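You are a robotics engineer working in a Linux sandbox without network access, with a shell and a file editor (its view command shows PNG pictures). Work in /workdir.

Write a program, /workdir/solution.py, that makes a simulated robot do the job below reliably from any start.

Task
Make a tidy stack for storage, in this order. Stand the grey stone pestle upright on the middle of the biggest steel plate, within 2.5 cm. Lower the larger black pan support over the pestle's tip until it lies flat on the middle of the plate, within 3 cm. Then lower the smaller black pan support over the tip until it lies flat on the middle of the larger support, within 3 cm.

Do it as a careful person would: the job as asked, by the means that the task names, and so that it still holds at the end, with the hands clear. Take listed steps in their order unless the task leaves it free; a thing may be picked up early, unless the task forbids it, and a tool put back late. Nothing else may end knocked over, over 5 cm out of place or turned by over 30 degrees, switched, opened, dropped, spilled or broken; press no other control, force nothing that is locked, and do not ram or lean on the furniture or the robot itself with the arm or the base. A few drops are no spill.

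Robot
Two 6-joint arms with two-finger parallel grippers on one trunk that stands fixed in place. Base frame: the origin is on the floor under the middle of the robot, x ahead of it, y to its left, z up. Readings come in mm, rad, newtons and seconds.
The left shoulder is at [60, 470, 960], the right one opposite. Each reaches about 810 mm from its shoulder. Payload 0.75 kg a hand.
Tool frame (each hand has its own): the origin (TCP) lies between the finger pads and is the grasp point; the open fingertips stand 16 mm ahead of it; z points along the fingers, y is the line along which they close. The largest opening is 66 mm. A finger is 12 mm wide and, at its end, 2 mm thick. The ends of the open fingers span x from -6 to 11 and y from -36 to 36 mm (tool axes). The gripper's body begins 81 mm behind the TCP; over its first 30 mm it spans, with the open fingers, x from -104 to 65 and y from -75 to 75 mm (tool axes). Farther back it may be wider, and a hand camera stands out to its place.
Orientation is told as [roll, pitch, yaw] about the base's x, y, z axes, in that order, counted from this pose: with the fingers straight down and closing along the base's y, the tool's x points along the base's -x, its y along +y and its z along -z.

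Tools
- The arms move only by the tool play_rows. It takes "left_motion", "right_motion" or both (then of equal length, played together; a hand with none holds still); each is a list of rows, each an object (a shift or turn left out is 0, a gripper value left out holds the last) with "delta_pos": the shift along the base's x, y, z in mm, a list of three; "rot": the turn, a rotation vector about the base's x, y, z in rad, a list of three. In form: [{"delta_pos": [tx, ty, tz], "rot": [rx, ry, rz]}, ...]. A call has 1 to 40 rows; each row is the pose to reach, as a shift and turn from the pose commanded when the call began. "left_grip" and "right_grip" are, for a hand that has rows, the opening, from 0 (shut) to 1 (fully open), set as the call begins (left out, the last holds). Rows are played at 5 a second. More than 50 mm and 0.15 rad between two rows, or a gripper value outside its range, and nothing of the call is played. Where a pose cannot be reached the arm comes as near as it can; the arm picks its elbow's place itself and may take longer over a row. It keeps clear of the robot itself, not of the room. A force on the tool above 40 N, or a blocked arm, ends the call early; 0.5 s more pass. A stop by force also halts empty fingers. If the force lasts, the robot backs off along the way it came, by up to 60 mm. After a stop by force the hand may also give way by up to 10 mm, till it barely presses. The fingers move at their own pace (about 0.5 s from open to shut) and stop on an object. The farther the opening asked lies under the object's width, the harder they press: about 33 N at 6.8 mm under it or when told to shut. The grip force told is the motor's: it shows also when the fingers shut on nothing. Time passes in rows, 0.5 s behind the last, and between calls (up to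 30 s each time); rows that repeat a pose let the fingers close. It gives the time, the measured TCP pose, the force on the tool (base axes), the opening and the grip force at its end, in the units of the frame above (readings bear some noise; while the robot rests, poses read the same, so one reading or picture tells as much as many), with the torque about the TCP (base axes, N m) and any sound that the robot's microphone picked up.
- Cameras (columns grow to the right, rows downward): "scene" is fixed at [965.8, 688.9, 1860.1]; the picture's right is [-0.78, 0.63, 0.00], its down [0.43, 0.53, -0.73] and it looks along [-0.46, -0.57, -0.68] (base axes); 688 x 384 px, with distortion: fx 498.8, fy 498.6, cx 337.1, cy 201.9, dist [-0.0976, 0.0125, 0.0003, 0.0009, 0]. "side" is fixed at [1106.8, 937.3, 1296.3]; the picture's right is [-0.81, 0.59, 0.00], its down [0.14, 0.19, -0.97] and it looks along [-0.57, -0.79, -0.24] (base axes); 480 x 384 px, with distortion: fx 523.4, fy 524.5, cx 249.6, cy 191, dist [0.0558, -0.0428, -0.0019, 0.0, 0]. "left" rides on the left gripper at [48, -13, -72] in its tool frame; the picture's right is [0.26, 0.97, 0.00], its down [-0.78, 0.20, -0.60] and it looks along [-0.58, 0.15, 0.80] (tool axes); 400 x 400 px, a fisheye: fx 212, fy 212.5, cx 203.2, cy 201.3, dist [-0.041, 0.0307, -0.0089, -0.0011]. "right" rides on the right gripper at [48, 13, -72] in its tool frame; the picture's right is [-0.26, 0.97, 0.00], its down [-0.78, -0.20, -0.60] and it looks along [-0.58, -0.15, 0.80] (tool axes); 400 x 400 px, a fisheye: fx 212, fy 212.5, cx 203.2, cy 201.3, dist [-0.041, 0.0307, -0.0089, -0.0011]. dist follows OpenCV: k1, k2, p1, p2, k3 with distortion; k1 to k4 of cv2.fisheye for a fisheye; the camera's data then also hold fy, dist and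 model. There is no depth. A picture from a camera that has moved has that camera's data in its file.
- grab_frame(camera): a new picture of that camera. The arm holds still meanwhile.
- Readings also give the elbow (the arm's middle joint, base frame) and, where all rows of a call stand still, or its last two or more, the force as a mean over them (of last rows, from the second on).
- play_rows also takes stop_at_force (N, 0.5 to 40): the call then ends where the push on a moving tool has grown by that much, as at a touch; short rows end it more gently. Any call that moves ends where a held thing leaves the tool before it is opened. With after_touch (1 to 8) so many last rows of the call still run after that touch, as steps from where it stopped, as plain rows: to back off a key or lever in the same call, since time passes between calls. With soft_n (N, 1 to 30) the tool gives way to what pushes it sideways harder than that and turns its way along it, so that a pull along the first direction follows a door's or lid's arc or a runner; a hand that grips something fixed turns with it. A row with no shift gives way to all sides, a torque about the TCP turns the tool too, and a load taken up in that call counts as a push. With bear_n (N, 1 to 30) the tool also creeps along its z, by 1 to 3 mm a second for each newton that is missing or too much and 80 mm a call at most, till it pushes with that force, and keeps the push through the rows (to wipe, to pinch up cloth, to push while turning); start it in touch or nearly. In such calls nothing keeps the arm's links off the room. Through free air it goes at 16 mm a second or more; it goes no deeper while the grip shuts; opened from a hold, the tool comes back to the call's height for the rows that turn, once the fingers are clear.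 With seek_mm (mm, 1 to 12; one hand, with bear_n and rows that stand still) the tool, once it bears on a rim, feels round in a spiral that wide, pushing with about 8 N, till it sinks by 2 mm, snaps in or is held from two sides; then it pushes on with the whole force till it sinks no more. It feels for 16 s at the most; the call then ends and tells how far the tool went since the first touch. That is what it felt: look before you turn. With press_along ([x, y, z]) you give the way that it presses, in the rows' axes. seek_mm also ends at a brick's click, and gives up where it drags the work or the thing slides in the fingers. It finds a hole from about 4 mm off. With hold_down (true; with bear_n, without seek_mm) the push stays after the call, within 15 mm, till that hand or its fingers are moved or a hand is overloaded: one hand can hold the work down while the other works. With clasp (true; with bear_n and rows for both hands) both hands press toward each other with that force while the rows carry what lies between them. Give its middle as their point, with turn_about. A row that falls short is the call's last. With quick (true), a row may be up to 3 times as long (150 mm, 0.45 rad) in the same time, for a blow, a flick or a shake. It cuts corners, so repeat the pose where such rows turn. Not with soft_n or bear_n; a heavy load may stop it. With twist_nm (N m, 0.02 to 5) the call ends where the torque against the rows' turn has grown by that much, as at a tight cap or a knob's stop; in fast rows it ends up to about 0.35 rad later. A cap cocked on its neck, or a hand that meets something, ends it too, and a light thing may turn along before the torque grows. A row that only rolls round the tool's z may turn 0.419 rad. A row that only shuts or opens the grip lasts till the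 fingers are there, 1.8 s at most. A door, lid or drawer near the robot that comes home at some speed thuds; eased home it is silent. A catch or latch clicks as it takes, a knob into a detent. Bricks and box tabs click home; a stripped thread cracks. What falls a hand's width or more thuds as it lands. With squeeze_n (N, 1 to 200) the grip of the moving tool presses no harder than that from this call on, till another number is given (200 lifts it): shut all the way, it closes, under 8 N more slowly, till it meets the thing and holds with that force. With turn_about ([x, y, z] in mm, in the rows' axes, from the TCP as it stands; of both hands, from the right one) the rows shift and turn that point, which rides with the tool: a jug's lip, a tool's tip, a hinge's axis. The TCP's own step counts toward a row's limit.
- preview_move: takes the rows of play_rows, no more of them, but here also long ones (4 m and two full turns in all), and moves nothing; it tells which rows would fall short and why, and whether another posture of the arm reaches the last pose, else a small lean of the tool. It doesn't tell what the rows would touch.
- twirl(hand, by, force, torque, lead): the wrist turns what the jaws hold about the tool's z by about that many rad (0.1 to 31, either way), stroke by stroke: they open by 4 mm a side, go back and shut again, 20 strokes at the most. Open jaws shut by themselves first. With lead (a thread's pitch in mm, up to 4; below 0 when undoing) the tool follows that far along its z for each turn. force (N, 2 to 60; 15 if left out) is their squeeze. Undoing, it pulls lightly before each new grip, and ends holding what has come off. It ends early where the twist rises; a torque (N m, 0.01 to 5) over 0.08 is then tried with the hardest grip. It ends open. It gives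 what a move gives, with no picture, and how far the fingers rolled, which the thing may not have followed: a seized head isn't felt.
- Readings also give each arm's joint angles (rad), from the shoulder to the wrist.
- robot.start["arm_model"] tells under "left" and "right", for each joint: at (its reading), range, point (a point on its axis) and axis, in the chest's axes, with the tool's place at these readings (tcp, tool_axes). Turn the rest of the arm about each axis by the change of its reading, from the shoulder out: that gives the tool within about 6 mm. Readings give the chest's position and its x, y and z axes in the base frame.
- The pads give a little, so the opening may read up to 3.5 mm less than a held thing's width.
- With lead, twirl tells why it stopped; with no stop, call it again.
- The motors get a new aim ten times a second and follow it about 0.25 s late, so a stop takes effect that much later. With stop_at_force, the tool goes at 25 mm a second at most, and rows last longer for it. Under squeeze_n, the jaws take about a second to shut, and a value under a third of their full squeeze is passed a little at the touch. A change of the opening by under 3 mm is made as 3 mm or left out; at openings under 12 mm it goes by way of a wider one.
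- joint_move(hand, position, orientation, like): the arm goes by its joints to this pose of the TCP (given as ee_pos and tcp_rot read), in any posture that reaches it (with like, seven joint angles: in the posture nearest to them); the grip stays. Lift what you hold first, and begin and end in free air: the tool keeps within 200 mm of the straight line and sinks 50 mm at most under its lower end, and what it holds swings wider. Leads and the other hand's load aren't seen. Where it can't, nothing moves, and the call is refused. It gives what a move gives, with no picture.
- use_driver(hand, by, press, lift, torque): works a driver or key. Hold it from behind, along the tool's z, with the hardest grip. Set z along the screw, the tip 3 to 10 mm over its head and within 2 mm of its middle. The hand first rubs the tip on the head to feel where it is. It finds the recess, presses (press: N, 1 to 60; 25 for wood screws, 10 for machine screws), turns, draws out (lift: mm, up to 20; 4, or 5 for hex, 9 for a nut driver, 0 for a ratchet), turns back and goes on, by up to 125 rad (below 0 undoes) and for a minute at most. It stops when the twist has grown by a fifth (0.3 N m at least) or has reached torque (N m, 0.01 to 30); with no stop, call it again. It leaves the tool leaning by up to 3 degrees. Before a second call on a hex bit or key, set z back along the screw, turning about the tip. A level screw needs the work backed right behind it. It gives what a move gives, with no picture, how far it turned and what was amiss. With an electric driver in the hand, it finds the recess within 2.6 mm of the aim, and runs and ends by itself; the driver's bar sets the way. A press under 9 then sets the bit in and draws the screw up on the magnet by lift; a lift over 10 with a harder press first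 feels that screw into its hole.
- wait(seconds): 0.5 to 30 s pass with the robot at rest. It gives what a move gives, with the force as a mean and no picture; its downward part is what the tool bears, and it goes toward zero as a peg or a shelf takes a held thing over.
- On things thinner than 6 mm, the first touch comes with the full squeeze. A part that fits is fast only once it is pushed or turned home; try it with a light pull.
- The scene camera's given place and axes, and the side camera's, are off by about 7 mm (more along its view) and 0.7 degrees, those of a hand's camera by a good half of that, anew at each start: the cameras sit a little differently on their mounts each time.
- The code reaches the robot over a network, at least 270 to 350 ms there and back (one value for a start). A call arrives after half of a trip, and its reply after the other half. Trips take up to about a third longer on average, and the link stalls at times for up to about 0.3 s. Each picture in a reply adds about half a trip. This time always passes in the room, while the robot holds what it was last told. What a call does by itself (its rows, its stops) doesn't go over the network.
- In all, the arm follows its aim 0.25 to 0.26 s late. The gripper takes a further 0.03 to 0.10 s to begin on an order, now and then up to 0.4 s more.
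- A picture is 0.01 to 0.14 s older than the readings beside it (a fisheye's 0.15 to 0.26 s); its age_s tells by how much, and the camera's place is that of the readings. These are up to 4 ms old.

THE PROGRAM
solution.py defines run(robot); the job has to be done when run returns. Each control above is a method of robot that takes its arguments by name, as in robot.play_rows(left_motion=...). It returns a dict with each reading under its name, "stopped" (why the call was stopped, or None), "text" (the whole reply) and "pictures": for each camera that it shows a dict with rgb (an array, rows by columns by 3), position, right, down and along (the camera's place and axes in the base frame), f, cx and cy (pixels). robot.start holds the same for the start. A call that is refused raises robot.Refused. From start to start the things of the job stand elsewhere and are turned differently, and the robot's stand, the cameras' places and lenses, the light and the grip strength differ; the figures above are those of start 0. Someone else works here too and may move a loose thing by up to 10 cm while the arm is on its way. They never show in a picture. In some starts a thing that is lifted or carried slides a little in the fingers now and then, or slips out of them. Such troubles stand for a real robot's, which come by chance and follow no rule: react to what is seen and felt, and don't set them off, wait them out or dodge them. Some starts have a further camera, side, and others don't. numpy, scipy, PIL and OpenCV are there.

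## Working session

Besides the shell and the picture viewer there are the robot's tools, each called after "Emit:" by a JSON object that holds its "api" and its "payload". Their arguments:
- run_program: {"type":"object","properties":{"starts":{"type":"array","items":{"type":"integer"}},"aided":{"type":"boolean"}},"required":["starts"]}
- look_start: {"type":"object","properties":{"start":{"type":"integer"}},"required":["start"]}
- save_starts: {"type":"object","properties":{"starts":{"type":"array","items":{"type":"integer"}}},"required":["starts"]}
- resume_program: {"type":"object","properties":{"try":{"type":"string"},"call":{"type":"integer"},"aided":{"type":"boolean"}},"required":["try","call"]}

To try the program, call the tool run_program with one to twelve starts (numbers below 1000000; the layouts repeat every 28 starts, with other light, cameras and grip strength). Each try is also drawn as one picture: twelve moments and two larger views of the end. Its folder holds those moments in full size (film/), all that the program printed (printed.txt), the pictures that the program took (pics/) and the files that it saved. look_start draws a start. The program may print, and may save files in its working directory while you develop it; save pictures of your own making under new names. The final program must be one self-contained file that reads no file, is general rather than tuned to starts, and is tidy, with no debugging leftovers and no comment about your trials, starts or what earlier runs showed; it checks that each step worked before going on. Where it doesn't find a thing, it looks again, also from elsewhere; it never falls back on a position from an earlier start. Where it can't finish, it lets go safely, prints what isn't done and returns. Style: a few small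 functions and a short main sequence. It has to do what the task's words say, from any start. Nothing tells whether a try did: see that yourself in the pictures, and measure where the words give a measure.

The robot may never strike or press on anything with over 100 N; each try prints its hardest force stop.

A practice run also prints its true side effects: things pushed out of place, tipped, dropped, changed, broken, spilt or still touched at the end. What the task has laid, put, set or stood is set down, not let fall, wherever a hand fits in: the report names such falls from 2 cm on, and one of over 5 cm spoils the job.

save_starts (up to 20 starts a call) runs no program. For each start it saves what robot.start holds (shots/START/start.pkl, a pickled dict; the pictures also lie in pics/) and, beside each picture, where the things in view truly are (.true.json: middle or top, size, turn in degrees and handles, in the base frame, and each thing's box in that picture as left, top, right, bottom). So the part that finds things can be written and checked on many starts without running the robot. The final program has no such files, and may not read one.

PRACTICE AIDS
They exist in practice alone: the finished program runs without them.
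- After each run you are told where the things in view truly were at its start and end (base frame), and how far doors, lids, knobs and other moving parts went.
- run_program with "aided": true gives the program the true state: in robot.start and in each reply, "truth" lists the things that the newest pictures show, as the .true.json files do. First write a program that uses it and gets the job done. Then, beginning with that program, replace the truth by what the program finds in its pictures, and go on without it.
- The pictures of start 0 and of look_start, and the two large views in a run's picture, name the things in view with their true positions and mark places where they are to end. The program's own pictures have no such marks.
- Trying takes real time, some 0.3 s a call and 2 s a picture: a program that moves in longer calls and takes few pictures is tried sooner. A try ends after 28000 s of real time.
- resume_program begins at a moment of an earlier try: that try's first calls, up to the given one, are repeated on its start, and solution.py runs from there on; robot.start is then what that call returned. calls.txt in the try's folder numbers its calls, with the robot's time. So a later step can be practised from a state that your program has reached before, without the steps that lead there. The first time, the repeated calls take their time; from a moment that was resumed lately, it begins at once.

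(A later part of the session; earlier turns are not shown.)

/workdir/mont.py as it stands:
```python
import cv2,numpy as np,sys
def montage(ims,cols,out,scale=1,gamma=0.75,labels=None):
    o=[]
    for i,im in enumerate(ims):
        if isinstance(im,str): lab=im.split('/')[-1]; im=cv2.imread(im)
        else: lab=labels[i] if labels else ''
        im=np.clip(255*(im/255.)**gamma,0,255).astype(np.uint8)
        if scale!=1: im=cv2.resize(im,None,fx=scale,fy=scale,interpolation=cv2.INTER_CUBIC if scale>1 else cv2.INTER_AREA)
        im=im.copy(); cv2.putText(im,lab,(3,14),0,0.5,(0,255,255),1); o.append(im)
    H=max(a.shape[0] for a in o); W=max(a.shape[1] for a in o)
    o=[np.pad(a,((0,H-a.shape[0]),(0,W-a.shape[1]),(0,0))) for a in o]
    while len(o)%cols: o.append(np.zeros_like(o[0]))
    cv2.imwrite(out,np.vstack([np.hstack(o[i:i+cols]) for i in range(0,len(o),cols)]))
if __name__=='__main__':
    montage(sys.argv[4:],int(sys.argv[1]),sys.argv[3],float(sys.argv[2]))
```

View /workdir/v/a.png

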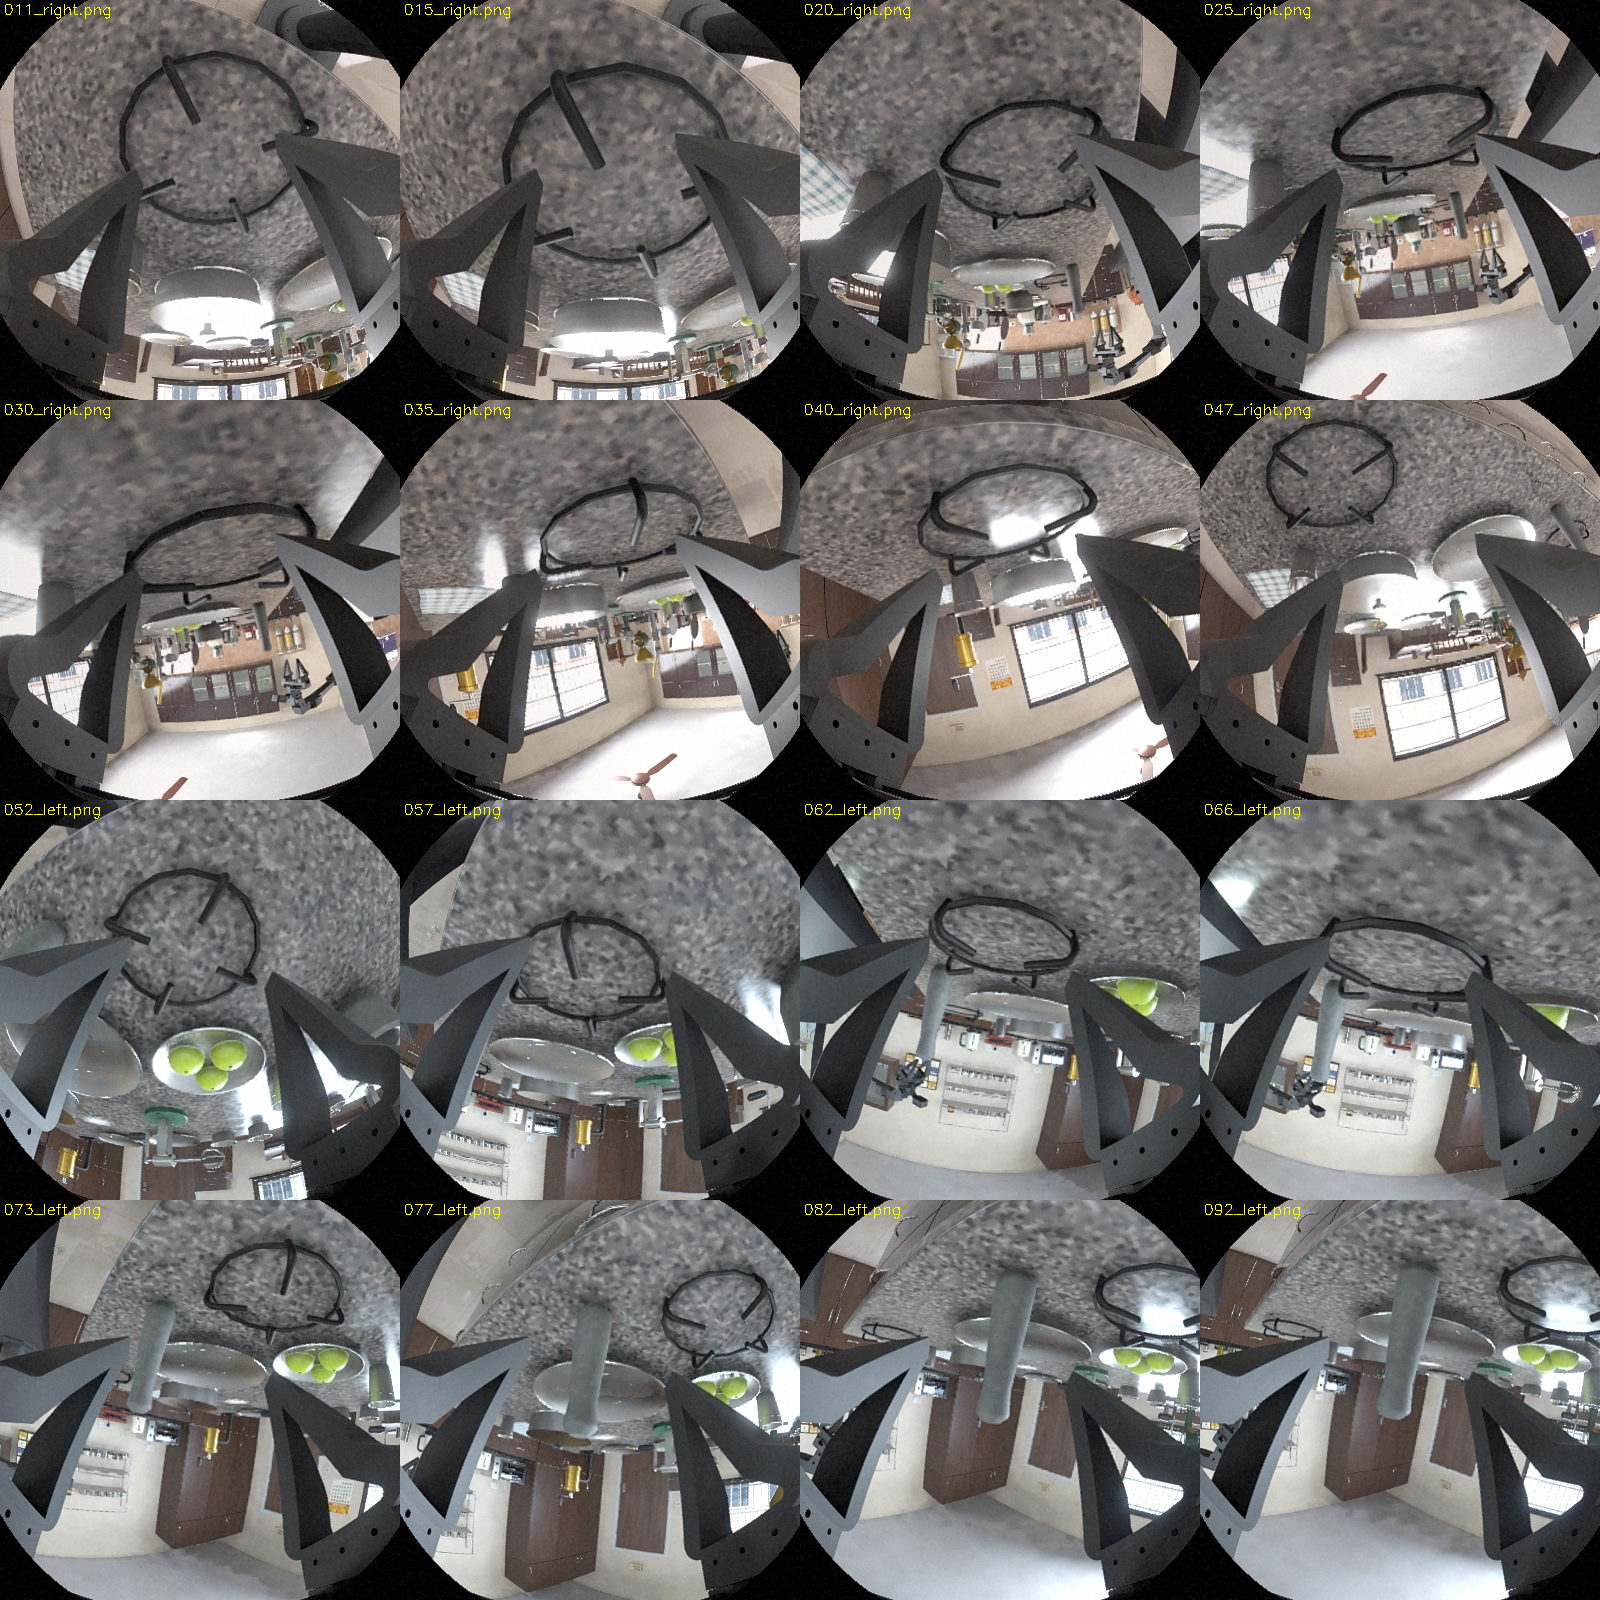

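```bash
cd /workdir/runs/003_start0/pics; python3 /workdir/mont.py 2 2 /workdir/v/a.png 015_right.png 030_right.png 066_left.png 082_left.png; python3 /workdir/mont.py 2 1.5 /workdir/v/b.png 068_side.png 094_side.png ; cd ..; python3 -c "
import pickle
L=pickle.load(open('log.pkl','rb'))
for e in L:
    if e['tag'] in('pes1','pes2') : print(e['last']['text'][-700:]); print('--')
print(L[3]['reply'].keys(), L[3]['reply']['truth'])
"; ls -l --time-style=full-iso pics | sed -n '2p;$p'
```

```text
angles: [0.834, -0.358, 0.0, 2.508, -0.876, 0.045, 0.902]
left_elbow: [27.0, 506.9, 1262.0]
left hand out of reach, approached as far as the arm can: row 1 (row 1: the arm can't take that pose from this posture; short by 7.0 mm and 0.087 rad)
right_ee_pos: [331.4, -297.7, 1081.8]
right_tcp_rot: [0.0, -0.524, 0.525]
right_contact_force: [-1.9, -1.2, -0.2]
right_ft_torque: [0.03, 0.0, 0.0]
right_width: 66.1
right_grasp_force: 0.2
right_joint angles: [0.583, -0.454, 0.0, 2.028, -0.033, 1.045, 0.066]
right_elbow: [-4.9, -512.9, 1255.8]
left joints allow a turn about the tool's z of: [4.538, -2.094]
chest position: [0.1, -0.1, 960.1]
chest axes: [[1.0, 0.0, 0.0], [0.0, 1.0, 0.0], [0.0, 0.0, 1.0]]
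--
gles: [0.82, -0.346, 0.0, 2.499, -0.887, 0.016, 0.904]
left_elbow: [29.1, 503.1, 1262.2]
left hand out of reach, approached as far as the arm can: row 1 (row 1: the arm can't take that pose from this posture; short by 24.0 mm and 0.035 rad)
right_ee_pos: [331.4, -297.7, 1081.7]
right_tcp_rot: [0.0, -0.524, 0.525]
right_contact_force: [-1.7, -1.2, 0.0]
right_ft_torque: [0.03, -0.04, 0.03]
right_width: 66.1
right_grasp_force: 0.0
right_joint angles: [0.583, -0.454, 0.0, 2.028, -0.033, 1.045, 0.066]
right_elbow: [-4.9, -512.9, 1255.8]
left joints allow a turn about the tool's z of: [5.411, -2.967]
chest position: [0.1, -0.1, 960.1]
chest axes: [[1.0, 0.0, 0.0], [0.0, 1.0, 0.0], [0.0, 0.0, 1.0]]
--
dict_keys(['stopped', 'text', 'taken', 'truth', 'pictures']) [{'name': 'stone pestle', 'centre': [392.0, 122.0, 936.0], 'size': [42.0, 42.0, 152.0], 'yaw': -16.0, 'tilt': 0, 'foot_top_z': [860.0, 1012.0], 'handles': [[392.0, 122.0, 960.0]]}, {'name': 'steel dinner plate', 'centre': [570.0, 10.0, 872.0], 'size': [270.0, 270.0, 24.0], 'yaw': 90.0, 'tilt': 0, 'foot_top_z': [860.0, 884.0]}, {'name': 'middle pan support', 'centre': [425.0, -334.0, 878.0], 'size': [189.0, 189.0, 37.0], 'yaw': -90.0, 'tilt': 0, 'foot_top_z': [860.0, 897.0]}, {'name': 'near pan support', 'centre': [461.0, 263.0, 878.0], 'size': [159.0, 159.0, 37.0], 'yaw': 3.0, 'tilt': 0, 'foot_top_z': [860.0, 897.0]}, {'name': 'mustard seed tumbler', 'centre': [600.0, -390.0, 895.0], 'size': [54.0, 54.0, 70.0], 'yaw': -90.0, 'tilt': 0, 'foot_top_z': [860.0, 930.0]}, {'name': 'spice box lid', 'centre': [700.0, -230.0, 932.0], 'size': [208.0, 208.0, 34.0], 'yaw': -90.0, 'tilt': 0, 'foot_top_z': [915.0, 949.0], 'handles': [[700.0, -230.0, 942.0]]}, {'name': 'round spice box', 'centre': [700.0, -230.0, 888.0], 'size': [200.0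, 196.0, 55.0], 'yaw': -90.0, 'tilt': 0, 'foot_top_z': [860.0, 915.0]}, {'name': 'checked wiping cloth', 'centre': [747.0, -463.0, 861.0], 'corners': [[649.0, -550.0, 861.0], [846.0, -556.0, 861.0], [851.0, -379.0, 861.0], [654.0, -373.0, 861.0]], 'top_z': 862.0, 'own_corners': [[846.0, -556.0, 861.0], [851.0, -379.0, 861.0], [654.0, -373.0, 861.0], [649.0, -550.0, 861.0]], 'lies_open': 1.0}, {'name': 'sweet lime half', 'centre': [645.0, 270.0, 878.0], 'size': [58.0, 55.0, 28.0], 'yaw': -90.0, 'tilt': 0, 'foot_top_z': [864.0, 892.0]}, {'name': 'sweet lime half', 'centre': [635.0, 205.0, 878.0], 'size': [58.0, 55.0, 28.0], 'yaw': -90.0, 'tilt': 0, 'foot_top_z': [864.0, 892.0]}, {'name': 'fourth top prep drawer', 'centre': [440.0, 165.0, 717.0], 'handles': [[311.0, 165.0, 732.0]], 'moves': 'slides', 'axis': [-1.0, 0.0, 0.0], 'now': 0.0, 'shut_open': [0.0, 290.0]}, {'name': 'fruit plate', 'centre': [660.0, 235.0, 869.0], 'size': [180.0, 180.0, 18.0], 'yaw': -90.0, 'tilt': 0, 'foot_top_z': [860.0, 878.0]}, {'name': 'stone mortar', 'centre': [650.0, 490.0, 903.0], 'size': [136.0, 136.0, 86.0], 'yaw': -90.0, 'tilt': 0, 'foot_top_z': [860.0, 946.0]}]
-rw-r--r-- 1 agent agent    269 1970-01-01 00:00:00.000000000 +0000 000_left.json
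-rw-r--r-- 1 agent agent 282375 1970-01-01 00:00:00.000000000 +0000 095_right.png
```

View /workdir/v/a.png

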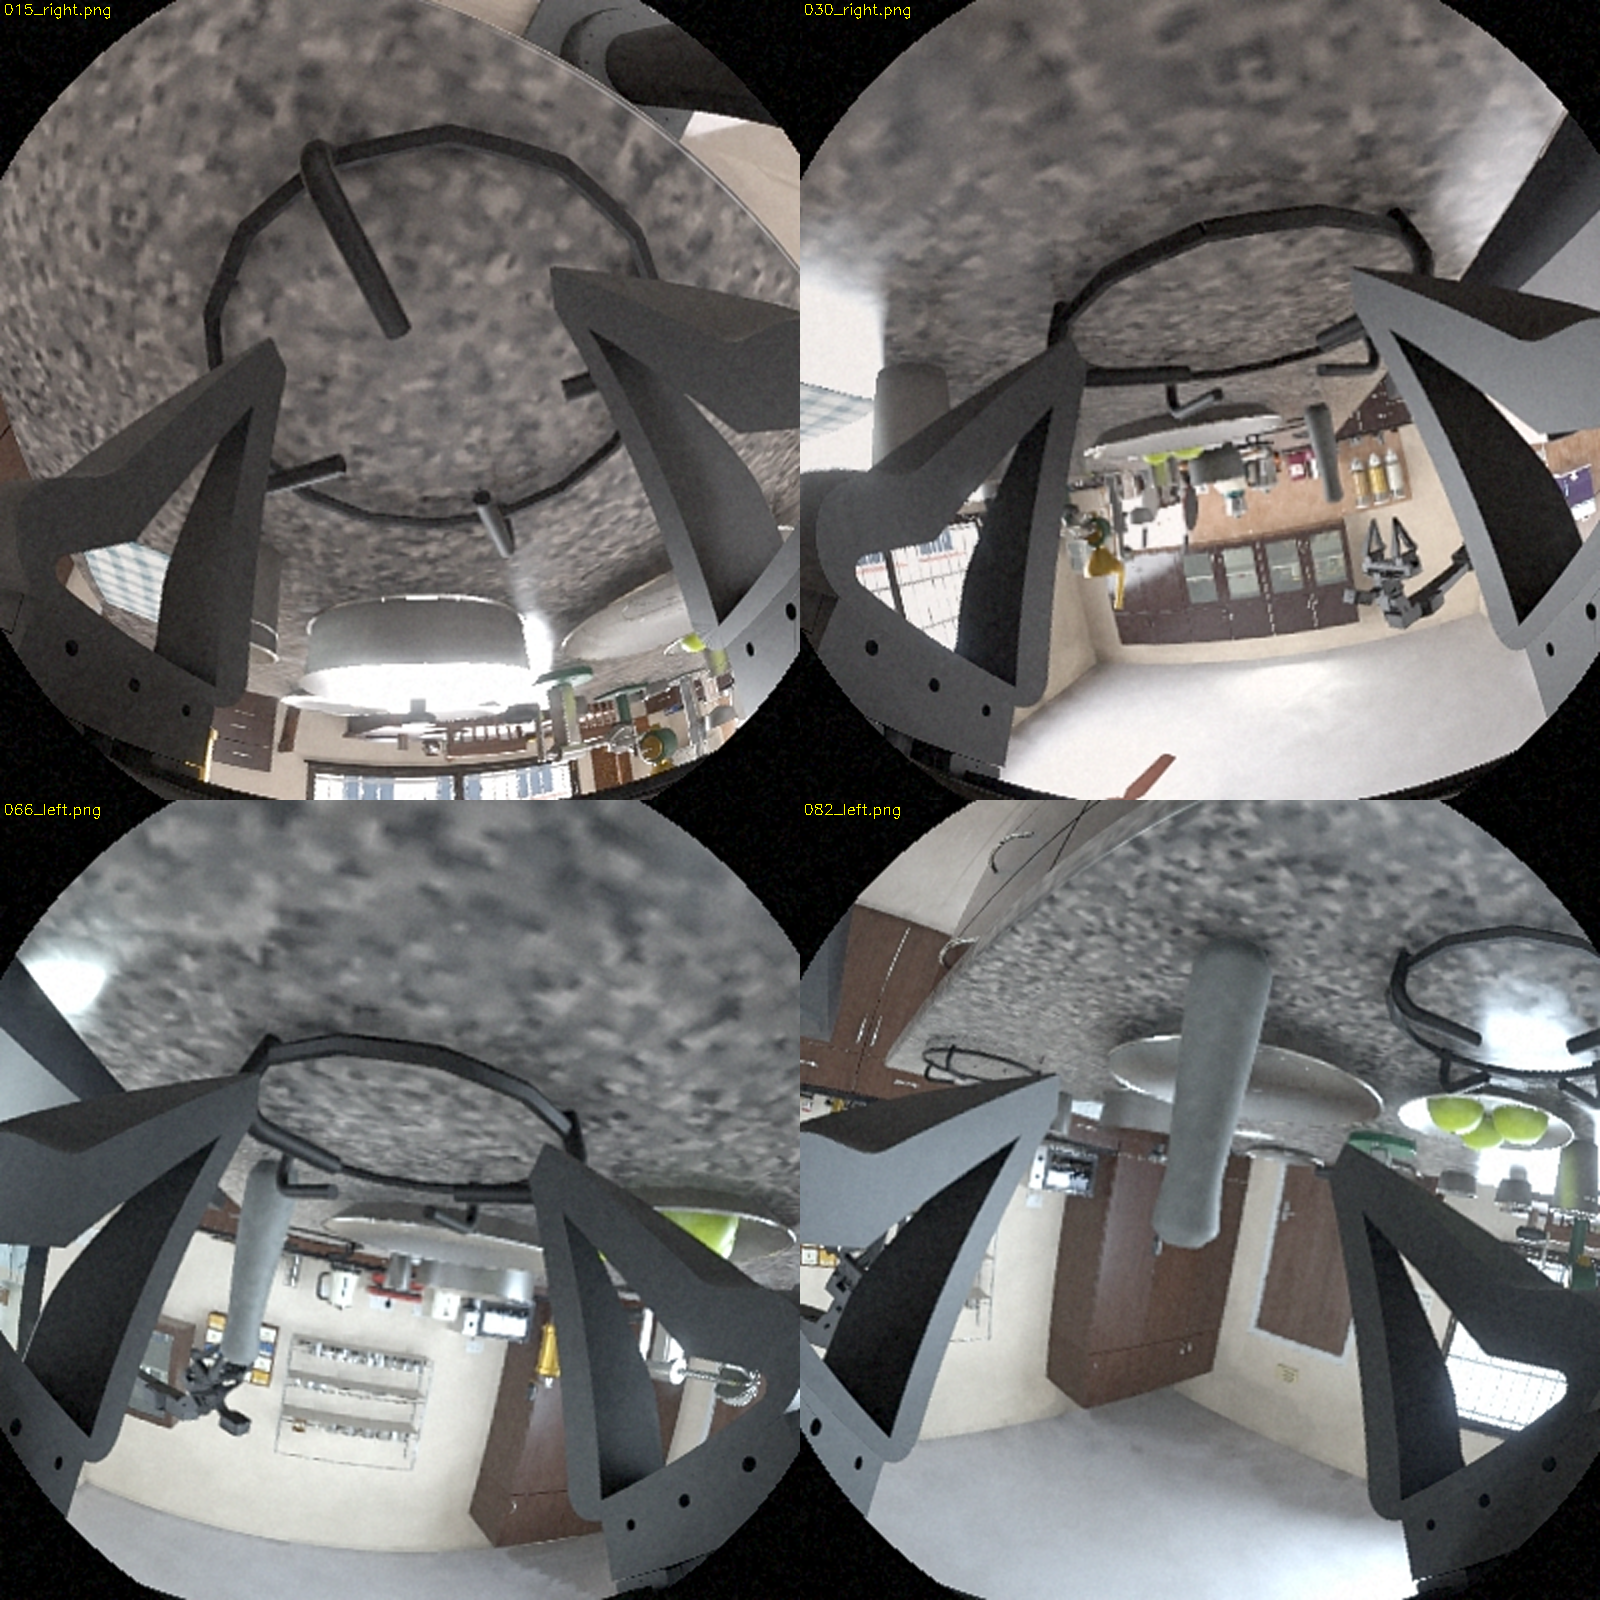

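View /workdir/v/b.png

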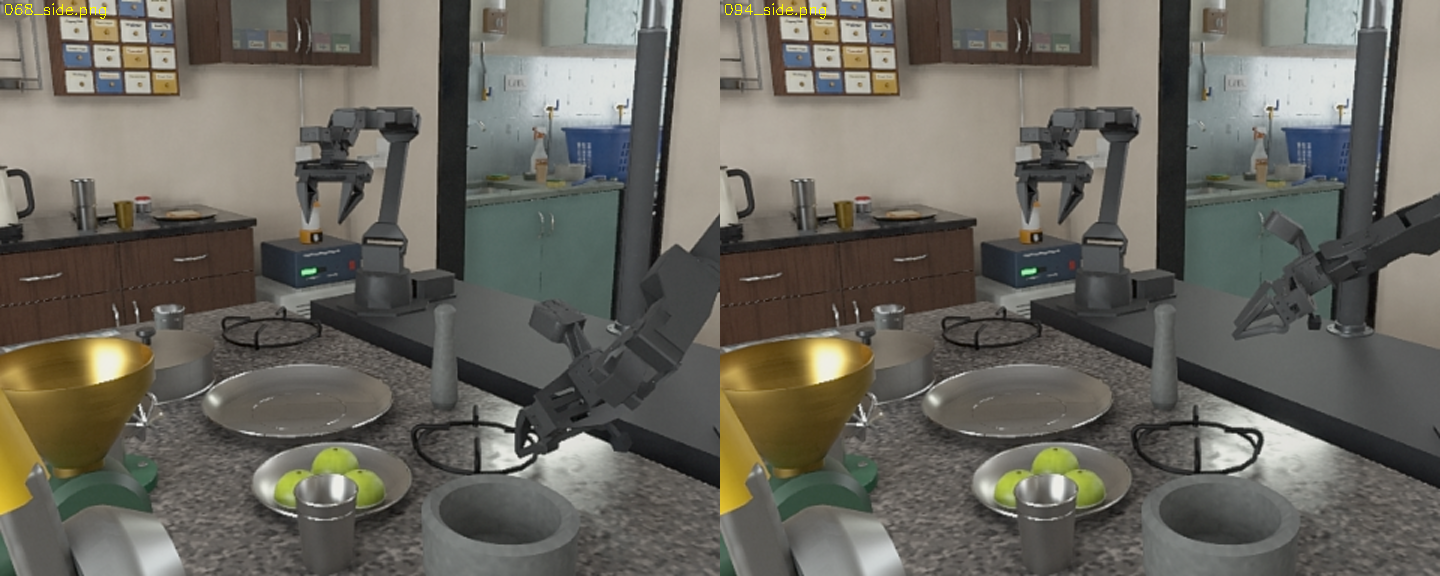

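```bash
cd /workdir; cat > lib0.py <<'E'
import numpy as np, cv2, pickle, json
from scipy.spatial.transform import Rotation as Rot
from scipy import ndimage
def unit(v): return v/np.linalg.norm(v,axis=-1,keepdims=True)
def cam_axes(p): 
    A=np.array([p['right'],p['down'],p['along']],float)
    u,_,vt=np.linalg.svd(A); return u@vt
def project(p,X):
    "X in camera frame"
    x,y,z=X[...,0],X[...,1],X[...,2]; k=p['dist']
    if p['model']=='fisheye':
        r=np.hypot(x,y)+1e-9; t=np.arctan2(r,z); t2=t*t
        s=t*(1+t2*(k[0]+t2*(k[1]+t2*(k[2]+t2*k[3]))))/r
        u,v=x*s,y*s
    else:
        x,y=x/z,y/z; r2=x*x+y*y; s=1+r2*(k[0]+r2*(k[1]+r2*k[4]))
        u=x*s+2*k[2]*x*y+k[3]*(r2+2*x*x); v=y*s+k[2]*(r2+2*y*y)+2*k[3]*x*y
    return np.stack([p['f']*u+p['cx'],p['fy']*v+p['cy']],-1)
def sample(img,uv):
    sh=uv.shape[:-1]; m=uv.reshape(-1,sh[-1],2).astype(np.float32)
    return cv2.remap(img,m,None,cv2.INTER_LINEAR,borderMode=cv2.BORDER_REPLICATE).reshape(sh+img.shape[2:])
def cem(score,mean,spread,n=300,rounds=25,rng=np.random.default_rng(0),keep=0.12):
    mean=np.array(mean,float); cov=np.diag(np.square(spread))
    for i in range(rounds):
        X=rng.multivariate_normal(mean,cov,n); s=score(X)
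        E=X[np.argsort(-s)[:int(n*keep)]]
        D=E-mean; cov=0.4*cov+0.6*D.T@D/len(E); mean=E.mean(0)
    return mean,score(mean[None])[0]
def draw(img,uv,col=(0,255,0),S=1):
    for u,v in uv.reshape(-1,2):
        if np.isfinite(u+v) and abs(u)<5000 and abs(v)<5000: cv2.circle(img,(int(((u+.5)*S-.5)*16),int(((v+.5)*S-.5)*16)),12,col,-1,cv2.LINE_AA,4)
def big(p,S=2,gamma=.75):
    im=np.clip(255*(p['rgb'][...,::-1]/255.)**gamma,0,255).astype(np.uint8)
    return cv2.resize(im,None,fx=S,fy=S,interpolation=cv2.INTER_CUBIC)
E
cat > fit1.py <<'E'
from lib0 import *
from mont import montage
L=pickle.load(open('runs/003_start0/log.pkl','rb'))
def wire(R,tip,N=14,ph=0,zr=3.,zt=33.,rp=None,rb=10):
    rp=R if rp is None else rp
    P=[];T=[];W=[]
    V=[np.array([R*np.cos(a),R*np.sin(a),zr]) for a in ph+np.arange(N+1)*2*np.pi/N]
    for a,b in zip(V,V[1:]):
        for f in (.15,.38,.62,.85): P.append(a+(b-a)*f);T.append(unit(b-a));W.append(3.2)
    for a in np.pi/4+np.arange(4)*np.pi/2:
        u=np.array([np.cos(a),np.sin(a),0]); z=np.array([0,0,1.])
        for h in (10,15,20,25): P.append(rp*u+h*z);T.append(z);W.append(4)
        for r in np.linspace(rp-10,tip+3,8): P.append(r*u+zt*z);T.append(u);W.append(4)
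    return np.array(P),np.array(T),np.array(W)
def wscore(p,g,Rm,t,model,d=1.0):
    P,T,W=model
    X=P@Rm.transpose(0,2,1)+t[:,None]; Tt=T@Rm.transpose(0,2,1)
    s=unit(np.cross(Tt,X)); c=project(p,X); e=project(p,X+s*W[:,None])-c; n=unit(e)*d
    a=sample(g,c+e+n)-sample(g,c+e-n); b=sample(g,c-e-n)-sample(g,c-e+n)
    return (np.tanh(a*2)+np.tanh(b*2)).mean(1)
if __name__=='__main__':
  ims=[];out={}
  for e in L:
    if not e['tag'].startswith(('big','small','r1')): continue
    p=e['reply']['pictures'][e['cam']]
    if e['tag'].startswith('small'): c,yaw,m=np.array([461,263,860.]),3,wire(75,30)
    else: c,yaw,m=np.array([425,-334,860.]),-90,wire(90,36)
    A=cam_axes(p); Ro=Rot.from_euler('z',yaw,degrees=True).as_matrix()
    tcp=np.array(e['last'][e['cam']+'_ee_pos'])
    def pose(X):
        D=Rot.from_rotvec(X[:,3:],degrees=True).as_matrix()
        Ac=A@D.transpose(0,2,1); pos=tcp+X[:,:3]+D@(p['position']-tcp)
        return Ac@Ro,np.einsum('nij,nj->ni',Ac,c-pos)
    g=np.log(p['rgb'].mean(2)+8).astype(np.float32)
    g1=cv2.GaussianBlur(g,(0,0),2.5); g2=cv2.GaussianBlur(g,(0,0),.7)
    best=max((cem(lambda X:wscore(p,g1,*pose(X),m,3),np.zeros(6),[6,6,6,3,3,3]) for _ in range(3)),key=lambda r:r[1])
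    x,s=cem(lambda X:wscore(p,g2,*pose(X),m),best[0],[2,2,2,1,1,1])
    print(e['tag'],x.round(1),round(s,2)); out[e['tag']]=x
    Rm,t=pose(x[None]); im=big(p,2); draw(im,project(p,m[0]@Rm[0].T+t[0]),S=2)
    Rm,t=pose(np.zeros((1,6))); draw(im,project(p,m[0]@Rm[0].T+t[0]),(0,0,255),S=2); ims.append(im[:560])
  montage(ims,3,'v/a.png',0.7,1); pickle.dump(out,open('fit1.pkl','wb'))
E
time python3 fit1.py
```

```text
big0 [ 9.9  9.2 -5.5 -0.7 -0.7 -3. ] 0.87
big1 [ 9.1  7.5 -2.4 -0.4  0.3 -3.4] 0.66
big2 [ 7.9  9.8 -0.1 -2.1  0.1 -3.7] 0.86
big3 [ 19.9  -9.  -13.    7.4   3.9   2.6] 0.82
big4 [12.1  0.2  0.8 -2.7  3.3 -1.8] 0.77
big5 [  5.8 -12.2   6.4  -1.8   1.2   0.5] 0.84
big6 [ 7.7 -7.6  2.2  6.9 -2.  -0.7] 0.66
r1 [14.   1.1  3.8  4.   1.2 -3.2] 1.18
small0 [17.   4.8 -8.1  1.3  2.  -0.8] 1.05
small1 [ 8.1 -7.3  1.1  5.9  2.1 -0.5] 0.82
small2 [ -4.7  -8.9 -12.1   2.6   0.1  -0.2] 0.94
small3 [ 6.6 -2.5 -2.   4.3  3.7 -3.7] 0.86
real	0m7.534s
user	0m6.819s
sys	0m0.461s
```

View /workdir/v/a.png

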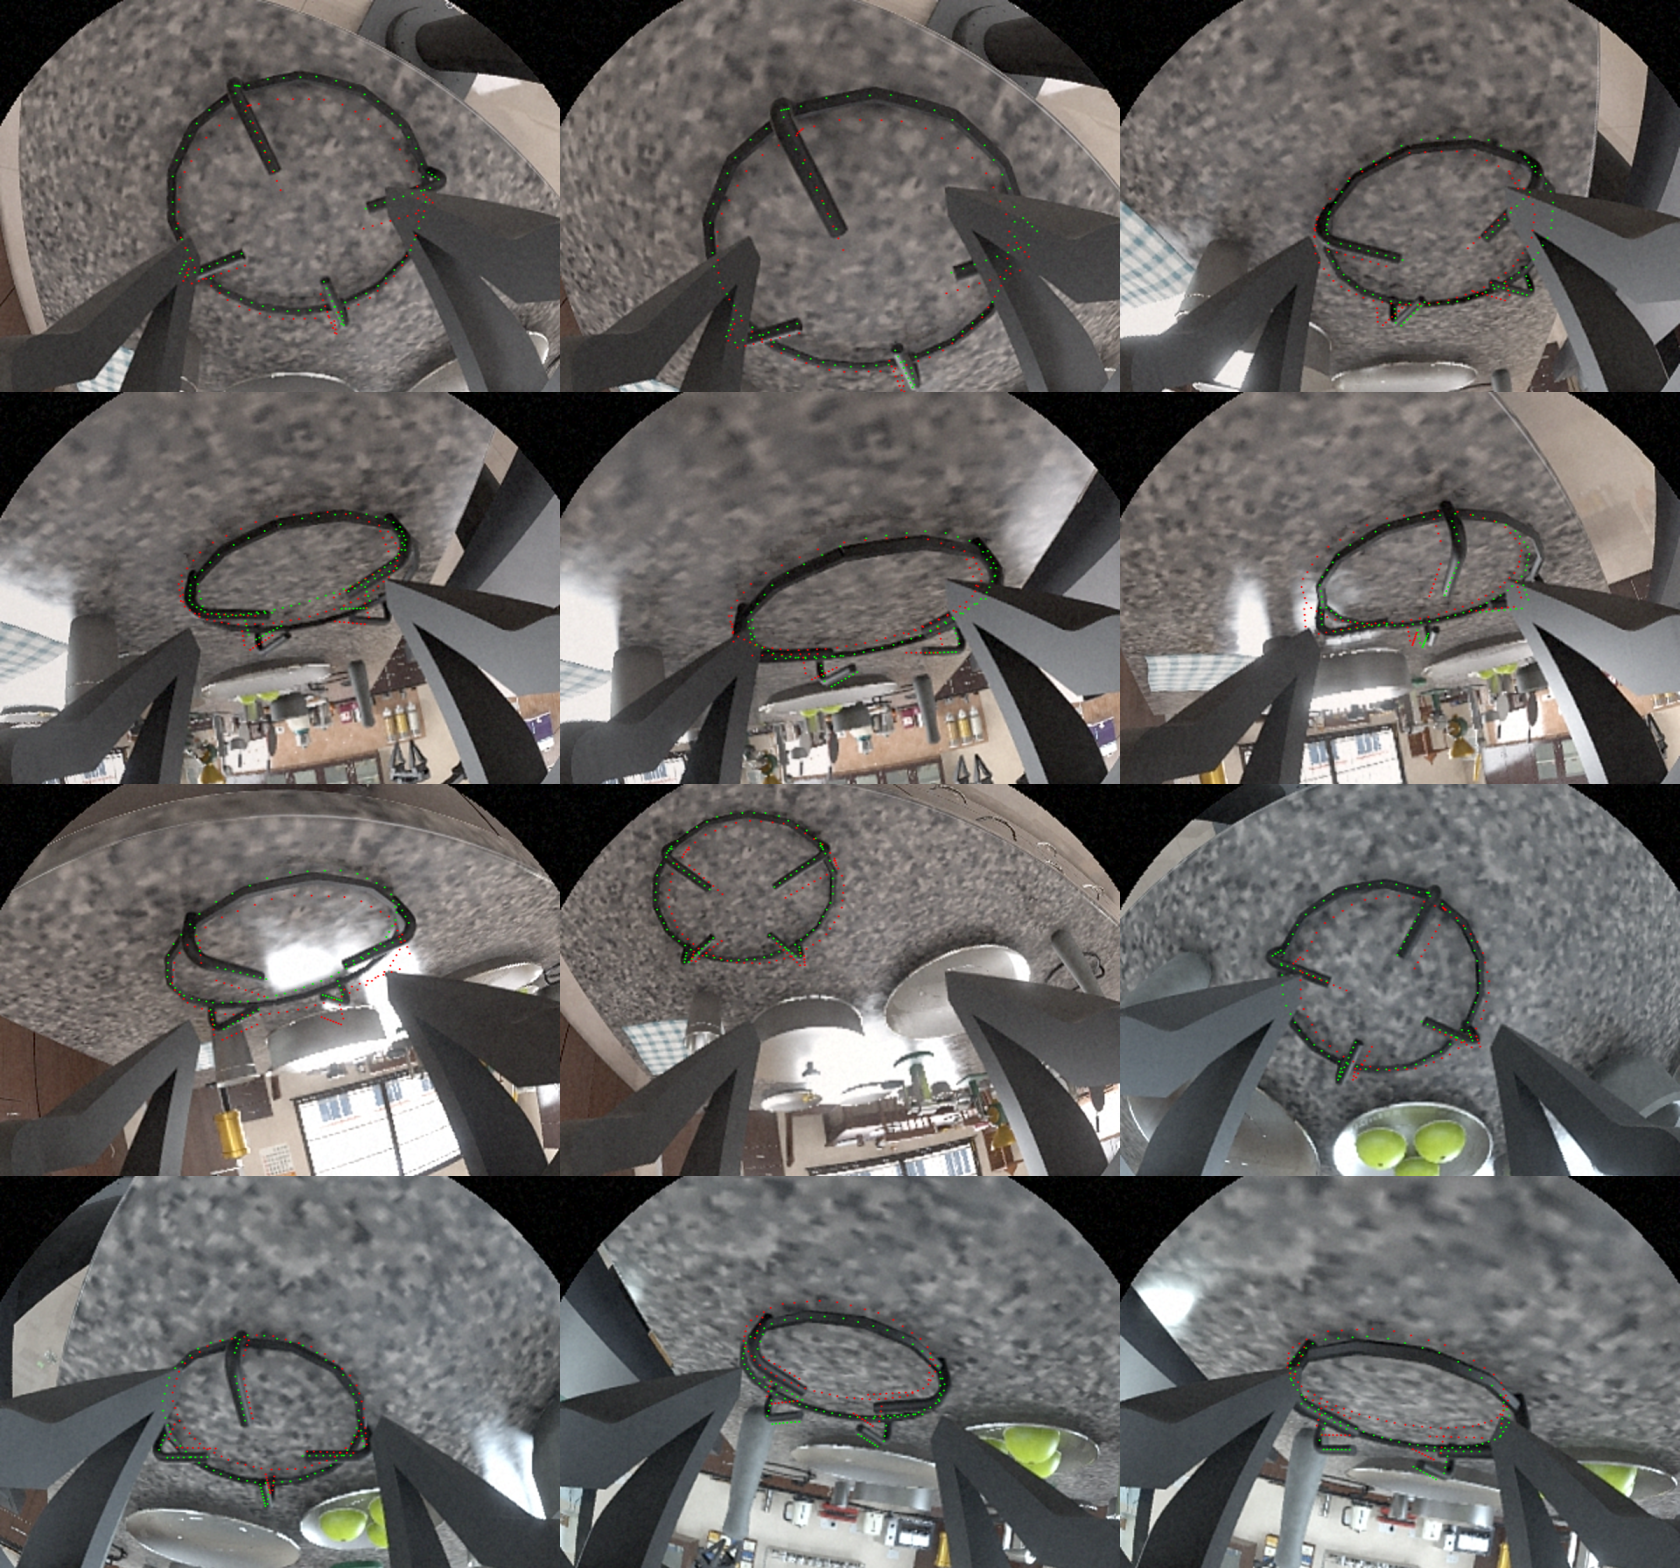

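```bash
cd /workdir; cat > tex1.py <<'E'
from lib0 import *
from mont import montage
L=pickle.load(open('runs/003_start0/log.pkl','rb'))
S=pickle.load(open('shots/0/start.pkl','rb'))
def rect(p,x0,x1,y0,y1,res=1.,z=860):
    ys,xs=np.meshgrid(np.arange(y0,y1,res),np.arange(x0,x1,res))
    X=np.stack([xs,ys,np.full_like(xs,z)],-1)
    uv=project(p,(X-p['position'])@cam_axes(p).T)
    return cv2.remap(p['rgb'][...,::-1].copy(),uv.astype(np.float32),None,cv2.INTER_CUBIC)
ims=[rect(S['pictures']['scene'],260,660,-560,-160)]
for s in (2,28,7): ims.append(rect(pickle.load(open(f'shots/{s}/start.pkl','rb'))['pictures']['scene'],260,660,-560,-160))
for e in L:
    if e['tag'] in('big0','big3','big5','r1'): ims.append(rect(e['reply']['pictures'][e['cam']],260,660,-560,-160))
montage(ims,4,'v/a.png',1)
E
python3 tex1.py
```

```text
(no output)
```

View /workdir/v/a.png

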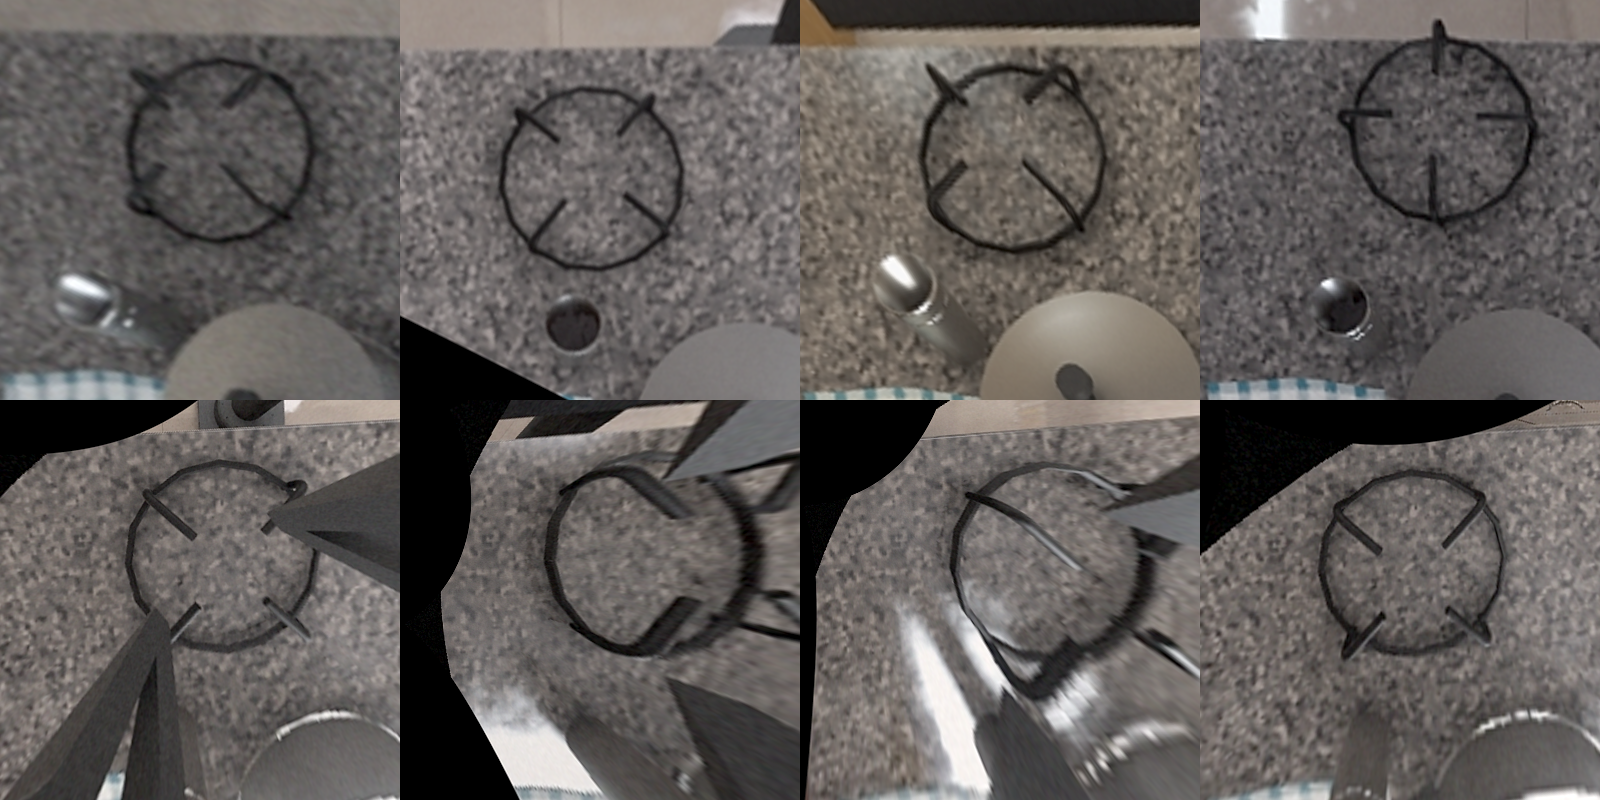

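```bash
cd /workdir; cat > reg.py <<'E'
from lib0 import *
from scipy.optimize import least_squares
RES=2.; X0,Y0=280,-700
GX,GY=np.meshgrid(X0+RES*np.arange(300),Y0+RES*np.arange(760),indexing='ij')
GRID=np.stack([GX,GY,np.full_like(GX,860.)],-1)
def pix(p,X): return project(p,(X-p['position'])@cam_axes(p).T)
def top(p):
    g=np.log(p['rgb'].mean(2)+8).astype(np.float32)
    uv=pix(p,GRID).astype(np.float32)
    v=cv2.remap(cv2.GaussianBlur(g,(0,0),.6),uv,None,cv2.INTER_LINEAR,borderMode=cv2.BORDER_REPLICATE)
    h,w=g.shape
    d=unit(GRID-p['position'])
    ok=(uv[...,0]>2)&(uv[...,0]<w-3)&(uv[...,1]>2)&(uv[...,1]<h-3)&(d@p['along']>.5)
    hp=cv2.GaussianBlur(v,(0,0),.8)-cv2.GaussianBlur(v,(0,0),3)
    hp/=np.sqrt(cv2.GaussianBlur(hp*hp,(0,0),4))+.01
    return hp*ok,ok
def moved(p,x,c):
    D=Rot.from_rotvec(x[3:],degrees=True).as_matrix(); A=cam_axes(p)@D.T
    return dict(p,position=c+x[:3]+D@(p['position']-c),right=A[0],down=A[1],along=A[2])
def register(p0,ref,c,x=np.zeros(6),H=12,verbose=False,far=450,prior=np.array([10,10,10,4,4,4.])):
    rng=np.random.default_rng(0)
    for reach in (20,4,3):
        p=moved(p0,x,c); v,ok=top(p); A=[];B=[];Sc=[]
        m=H+reach
        refp=np.pad(ref,reach)
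        for i in range(H,v.shape[0]-H,8):
            for j in range(H,v.shape[1]-H,8):
                if np.linalg.norm(GRID[i,j]-p['position'])>far or ok[i-H:i+H+1,j-H:j+H+1].mean()<.9: continue
                r=cv2.matchTemplate(refp[i-H:i+H+2*reach+1,j-H:j+H+2*reach+1],v[i-H:i+H+1,j-H:j+H+1],cv2.TM_CCORR)/(2*H+1)**2
                _,s,_,(b,a)=cv2.minMaxLoc(r)
                if s<.15 or not(0<a<2*reach and 0<b<2*reach): continue
                sub=lambda l,m,r:(l-r)/(2*(l-2*m+r))
                d=np.array([a-reach+sub(*r[a-1:a+2,b]),b-reach+sub(*r[a,b-1:b+2]),0])*RES
                A.append((GRID[i,j]-p['position'])@cam_axes(p).T);B.append(GRID[i,j]+d);Sc.append(s)
        A,B,Sc=map(np.array,(A,B,Sc))
        if len(A)<5: return x,0,0
        def res(x):
            q=moved(p0,x,c); d=A@cam_axes(q)
            return (q['position']+d*((860-q['position'][2])/np.minimum(d[:,2:],-1e-3))-B)[:,:2]
        if reach>10:
            r0=res(x); J=np.stack([(res(x+e*.01)-r0)/.01 for e in np.eye(6)],-1)
            best=(-1,None)
            for _ in range(300):
                k=rng.choice(len(A),3,p=Sc**3/np.sum(Sc**3))
                dx=np.linalg.lstsq(np.vstack([J[k].reshape(-1,6),np.diag(1/prior)]),np.r_[-r0[k].ravel(),-x/prior],rcond=None)[0]
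                n=np.sum(Sc*np.exp(-np.sum((r0+J@dx)**2,1)/32))
                if n>best[0]: best=(n,x+dx)
            x=best[1]
        x=least_squares(lambda x:np.r_[(res(x)*Sc[:,None]*2).ravel(),x/prior*.5],x,loss='cauchy',f_scale=1).x
        e=np.linalg.norm(res(x),axis=1)
        if verbose: print('   ',reach,len(A),(e<2).sum(),x.round(1),np.median(Sc[e<2]).round(2) if (e<2).any() else 0)
    return x,(e<2).sum(),np.sqrt(np.mean(e[e<2]**2))
if __name__=='__main__':
    L=pickle.load(open('runs/003_start0/log.pkl','rb'))
    refs=[top(pickle.load(open(f'shots/{s}/start.pkl','rb'))['pictures']['scene'])[0] for s in (0,2,7)]
    for e in L:
        if e['cam'] not in('left','right') or e['tag']=='start':continue
        p=e['reply']['pictures'][e['cam']]; c=np.array(e['last'][e['cam']+'_ee_pos'])
        print(e['tag'],e['cam'],'|'.join(str(r[0].round(1))+' %d %.1f'%r[1:] for r in [register(p,ref,c) for ref in refs]))
E
time python3 reg.py
```

```text
l0 left [11.2  9.  -4.8  2.3 -1.4 -1.2] 297 0.7|[ 7.  -0.1 -6.3  2.7 -1.9  0.6] 404 0.7|[11.  -2.1 -7.6  2.5 -2.  -0.5] 426 0.6
big0 right [-5.2  8.1 -0.7  1.1 -2.  -4.5] 335 1.0|[ 9.7  6.4 -2.3  1.3 -2.2 -2.9] 380 0.7|[ 1.7  3.5 -2.5  1.3 -2.3 -3.8] 423 0.7
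big1 right [-5.6  7.4 -0.7  1.2 -2.  -4.6] 252 1.0|[10.   5.9 -2.3  1.3 -2.3 -3. ] 316 0.8|[ 2.2  3.1 -2.2  1.4 -2.1 -4. ] 323 0.8
big2 right [-8.   5.7  0.   0.3 -1.2 -5. ] 269 1.1|[ 8.9  6.1 -0.3  0.2 -1.4 -3.5] 319 0.7|[-0.4  2.8 -0.7  0.3 -1.3 -4.5] 357 0.8
big3 right [-8.8  2.6 -0.3 -0.5  0.6 -5. ] 198 1.0|[ 8.5  3.2 -0.6 -0.6  0.4 -3.5] 237 0.9|[-1.3  0.2 -1.  -0.6  0.5 -4.5] 238 0.9
big4 right [-8.3  2.7 -0.4 -0.7  0.7 -5.1] 163 1.0|[ 8.7  3.3 -0.9 -0.7  0.5 -3.6] 170 1.0|[-0.9 -0.1 -0.8 -0.7  0.5 -4.6] 193 0.9
big5 right [-9.2 -1.   2.5 -0.2  0.8 -5.8] 214 1.1|[ 9.1 -2.7  0.5  0.1  0.4 -3.8] 253 0.9|[-0.1 -5.   0.6  0.1  0.5 -4.8] 297 0.9
big6 right [ 2.   4.2 -4.6  0.5 -1.9 -4.2] 52 1.3|[12.2  3.4  0.8  1.  -1.1 -2.2] 56 1.2|[ 4.3  1.6  0.1  0.8 -1.2 -2.9] 71 1.2
r1 right [-5.5 10.1  8.   2.9 -0.6 -4. ] 371 0.8|[ 6.8  5.5  4.7  3.2 -1.1 -2.3] 448 0.6|[-0.2  3.9  4.3  3.2 -1.2 -3.3] 459 0.7
small0 left [ 7.3  6.3 -5.   2.6 -1.5 -1.7] 244 0.8|[ 5.7  2.1 -4.8  2.7 -1.4 -0.1] 357 0.8|[ 9.3 -2.3 -5.5  2.6 -1.4 -1.1] 360 0.7
small1 left [ 5.8  2.3 -5.7  2.5 -0.6 -2.3] 179 0.8|[ 2.3 -2.8 -4.7  2.9 -0.4 -0.6] 258 0.8|[ 6.8 -7.4 -5.6  2.7 -0.6 -1.6] 283 0.8
small2 left [-1.2 -3.3 -6.9  2.3  0.3 -2.4] 149 0.8|[-5.  -6.6 -5.8  2.6  0.5 -0.8] 189 0.8|[  0.1 -12.3  -6.1   2.7   0.5  -1.9] 214 0.8
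small3 left [-2.7 -2.3 -7.7 -0.5 -0.4 -1.7] 41 1.1|[-4.2 -5.2 -7.   0.   0.4 -1.6] 60 1.2|[ -0.9 -10.7  -7.8   0.2  -0.1  -2.2] 65 1.3
l1 left [ 4.   0.9 -6.3  2.5 -0.5 -2. ] 247 0.8|[ 1.6 -5.5 -4.7  2.8 -0.3 -0.4] 269 0.8|[ 5.5 -8.6 -5.7  2.7 -0.5 -1.5] 316 0.7
pes0 left [ 7.1  2.7 -2.9  1.8 -1.9 -2. ] 244 0.9|[ 6.4 -5.  -2.9  2.  -2.1 -0.3] 273 0.7|[ 8.6 -7.  -3.5  1.9 -2.1 -1.5] 288 0.7
pes1 left [ 2.3 -0.5  1.5  1.5 -1.4 -3.2] 217 0.7|[ 2.2 -8.   1.8  1.6 -1.4 -1.6] 234 0.7|[  3.9 -10.    1.6   1.6  -1.5  -2.6] 259 0.6
pes2 left [ 1.9 -0.5  1.6  1.5 -1.4 -3.3] 212 0.7|[ 1.8 -7.8  1.9  1.7 -1.4 -1.7] 239 0.7|[ 3.5 -9.8  1.7  1.7 -1.5 -2.7] 267 0.6
pes3 left [ 2.1 -0.6  1.9  1.5 -1.3 -3.2] 219 0.7|[ 2.3 -7.9  2.1  1.7 -1.3 -1.7] 238 0.7|[ 3.9 -9.9  2.   1.7 -1.4 -2.7] 263 0.6
s2 right [-5.1 10.1  7.9  2.9 -0.5 -4. ] 366 0.8|[ 7.1  5.5  4.6  3.2 -1.1 -2.3] 450 0.6|[ 0.2  3.9  4.3  3.2 -1.1 -3.3] 455 0.7
real	0m25.996s
user	0m25.015s
sys	0m1.196s
```

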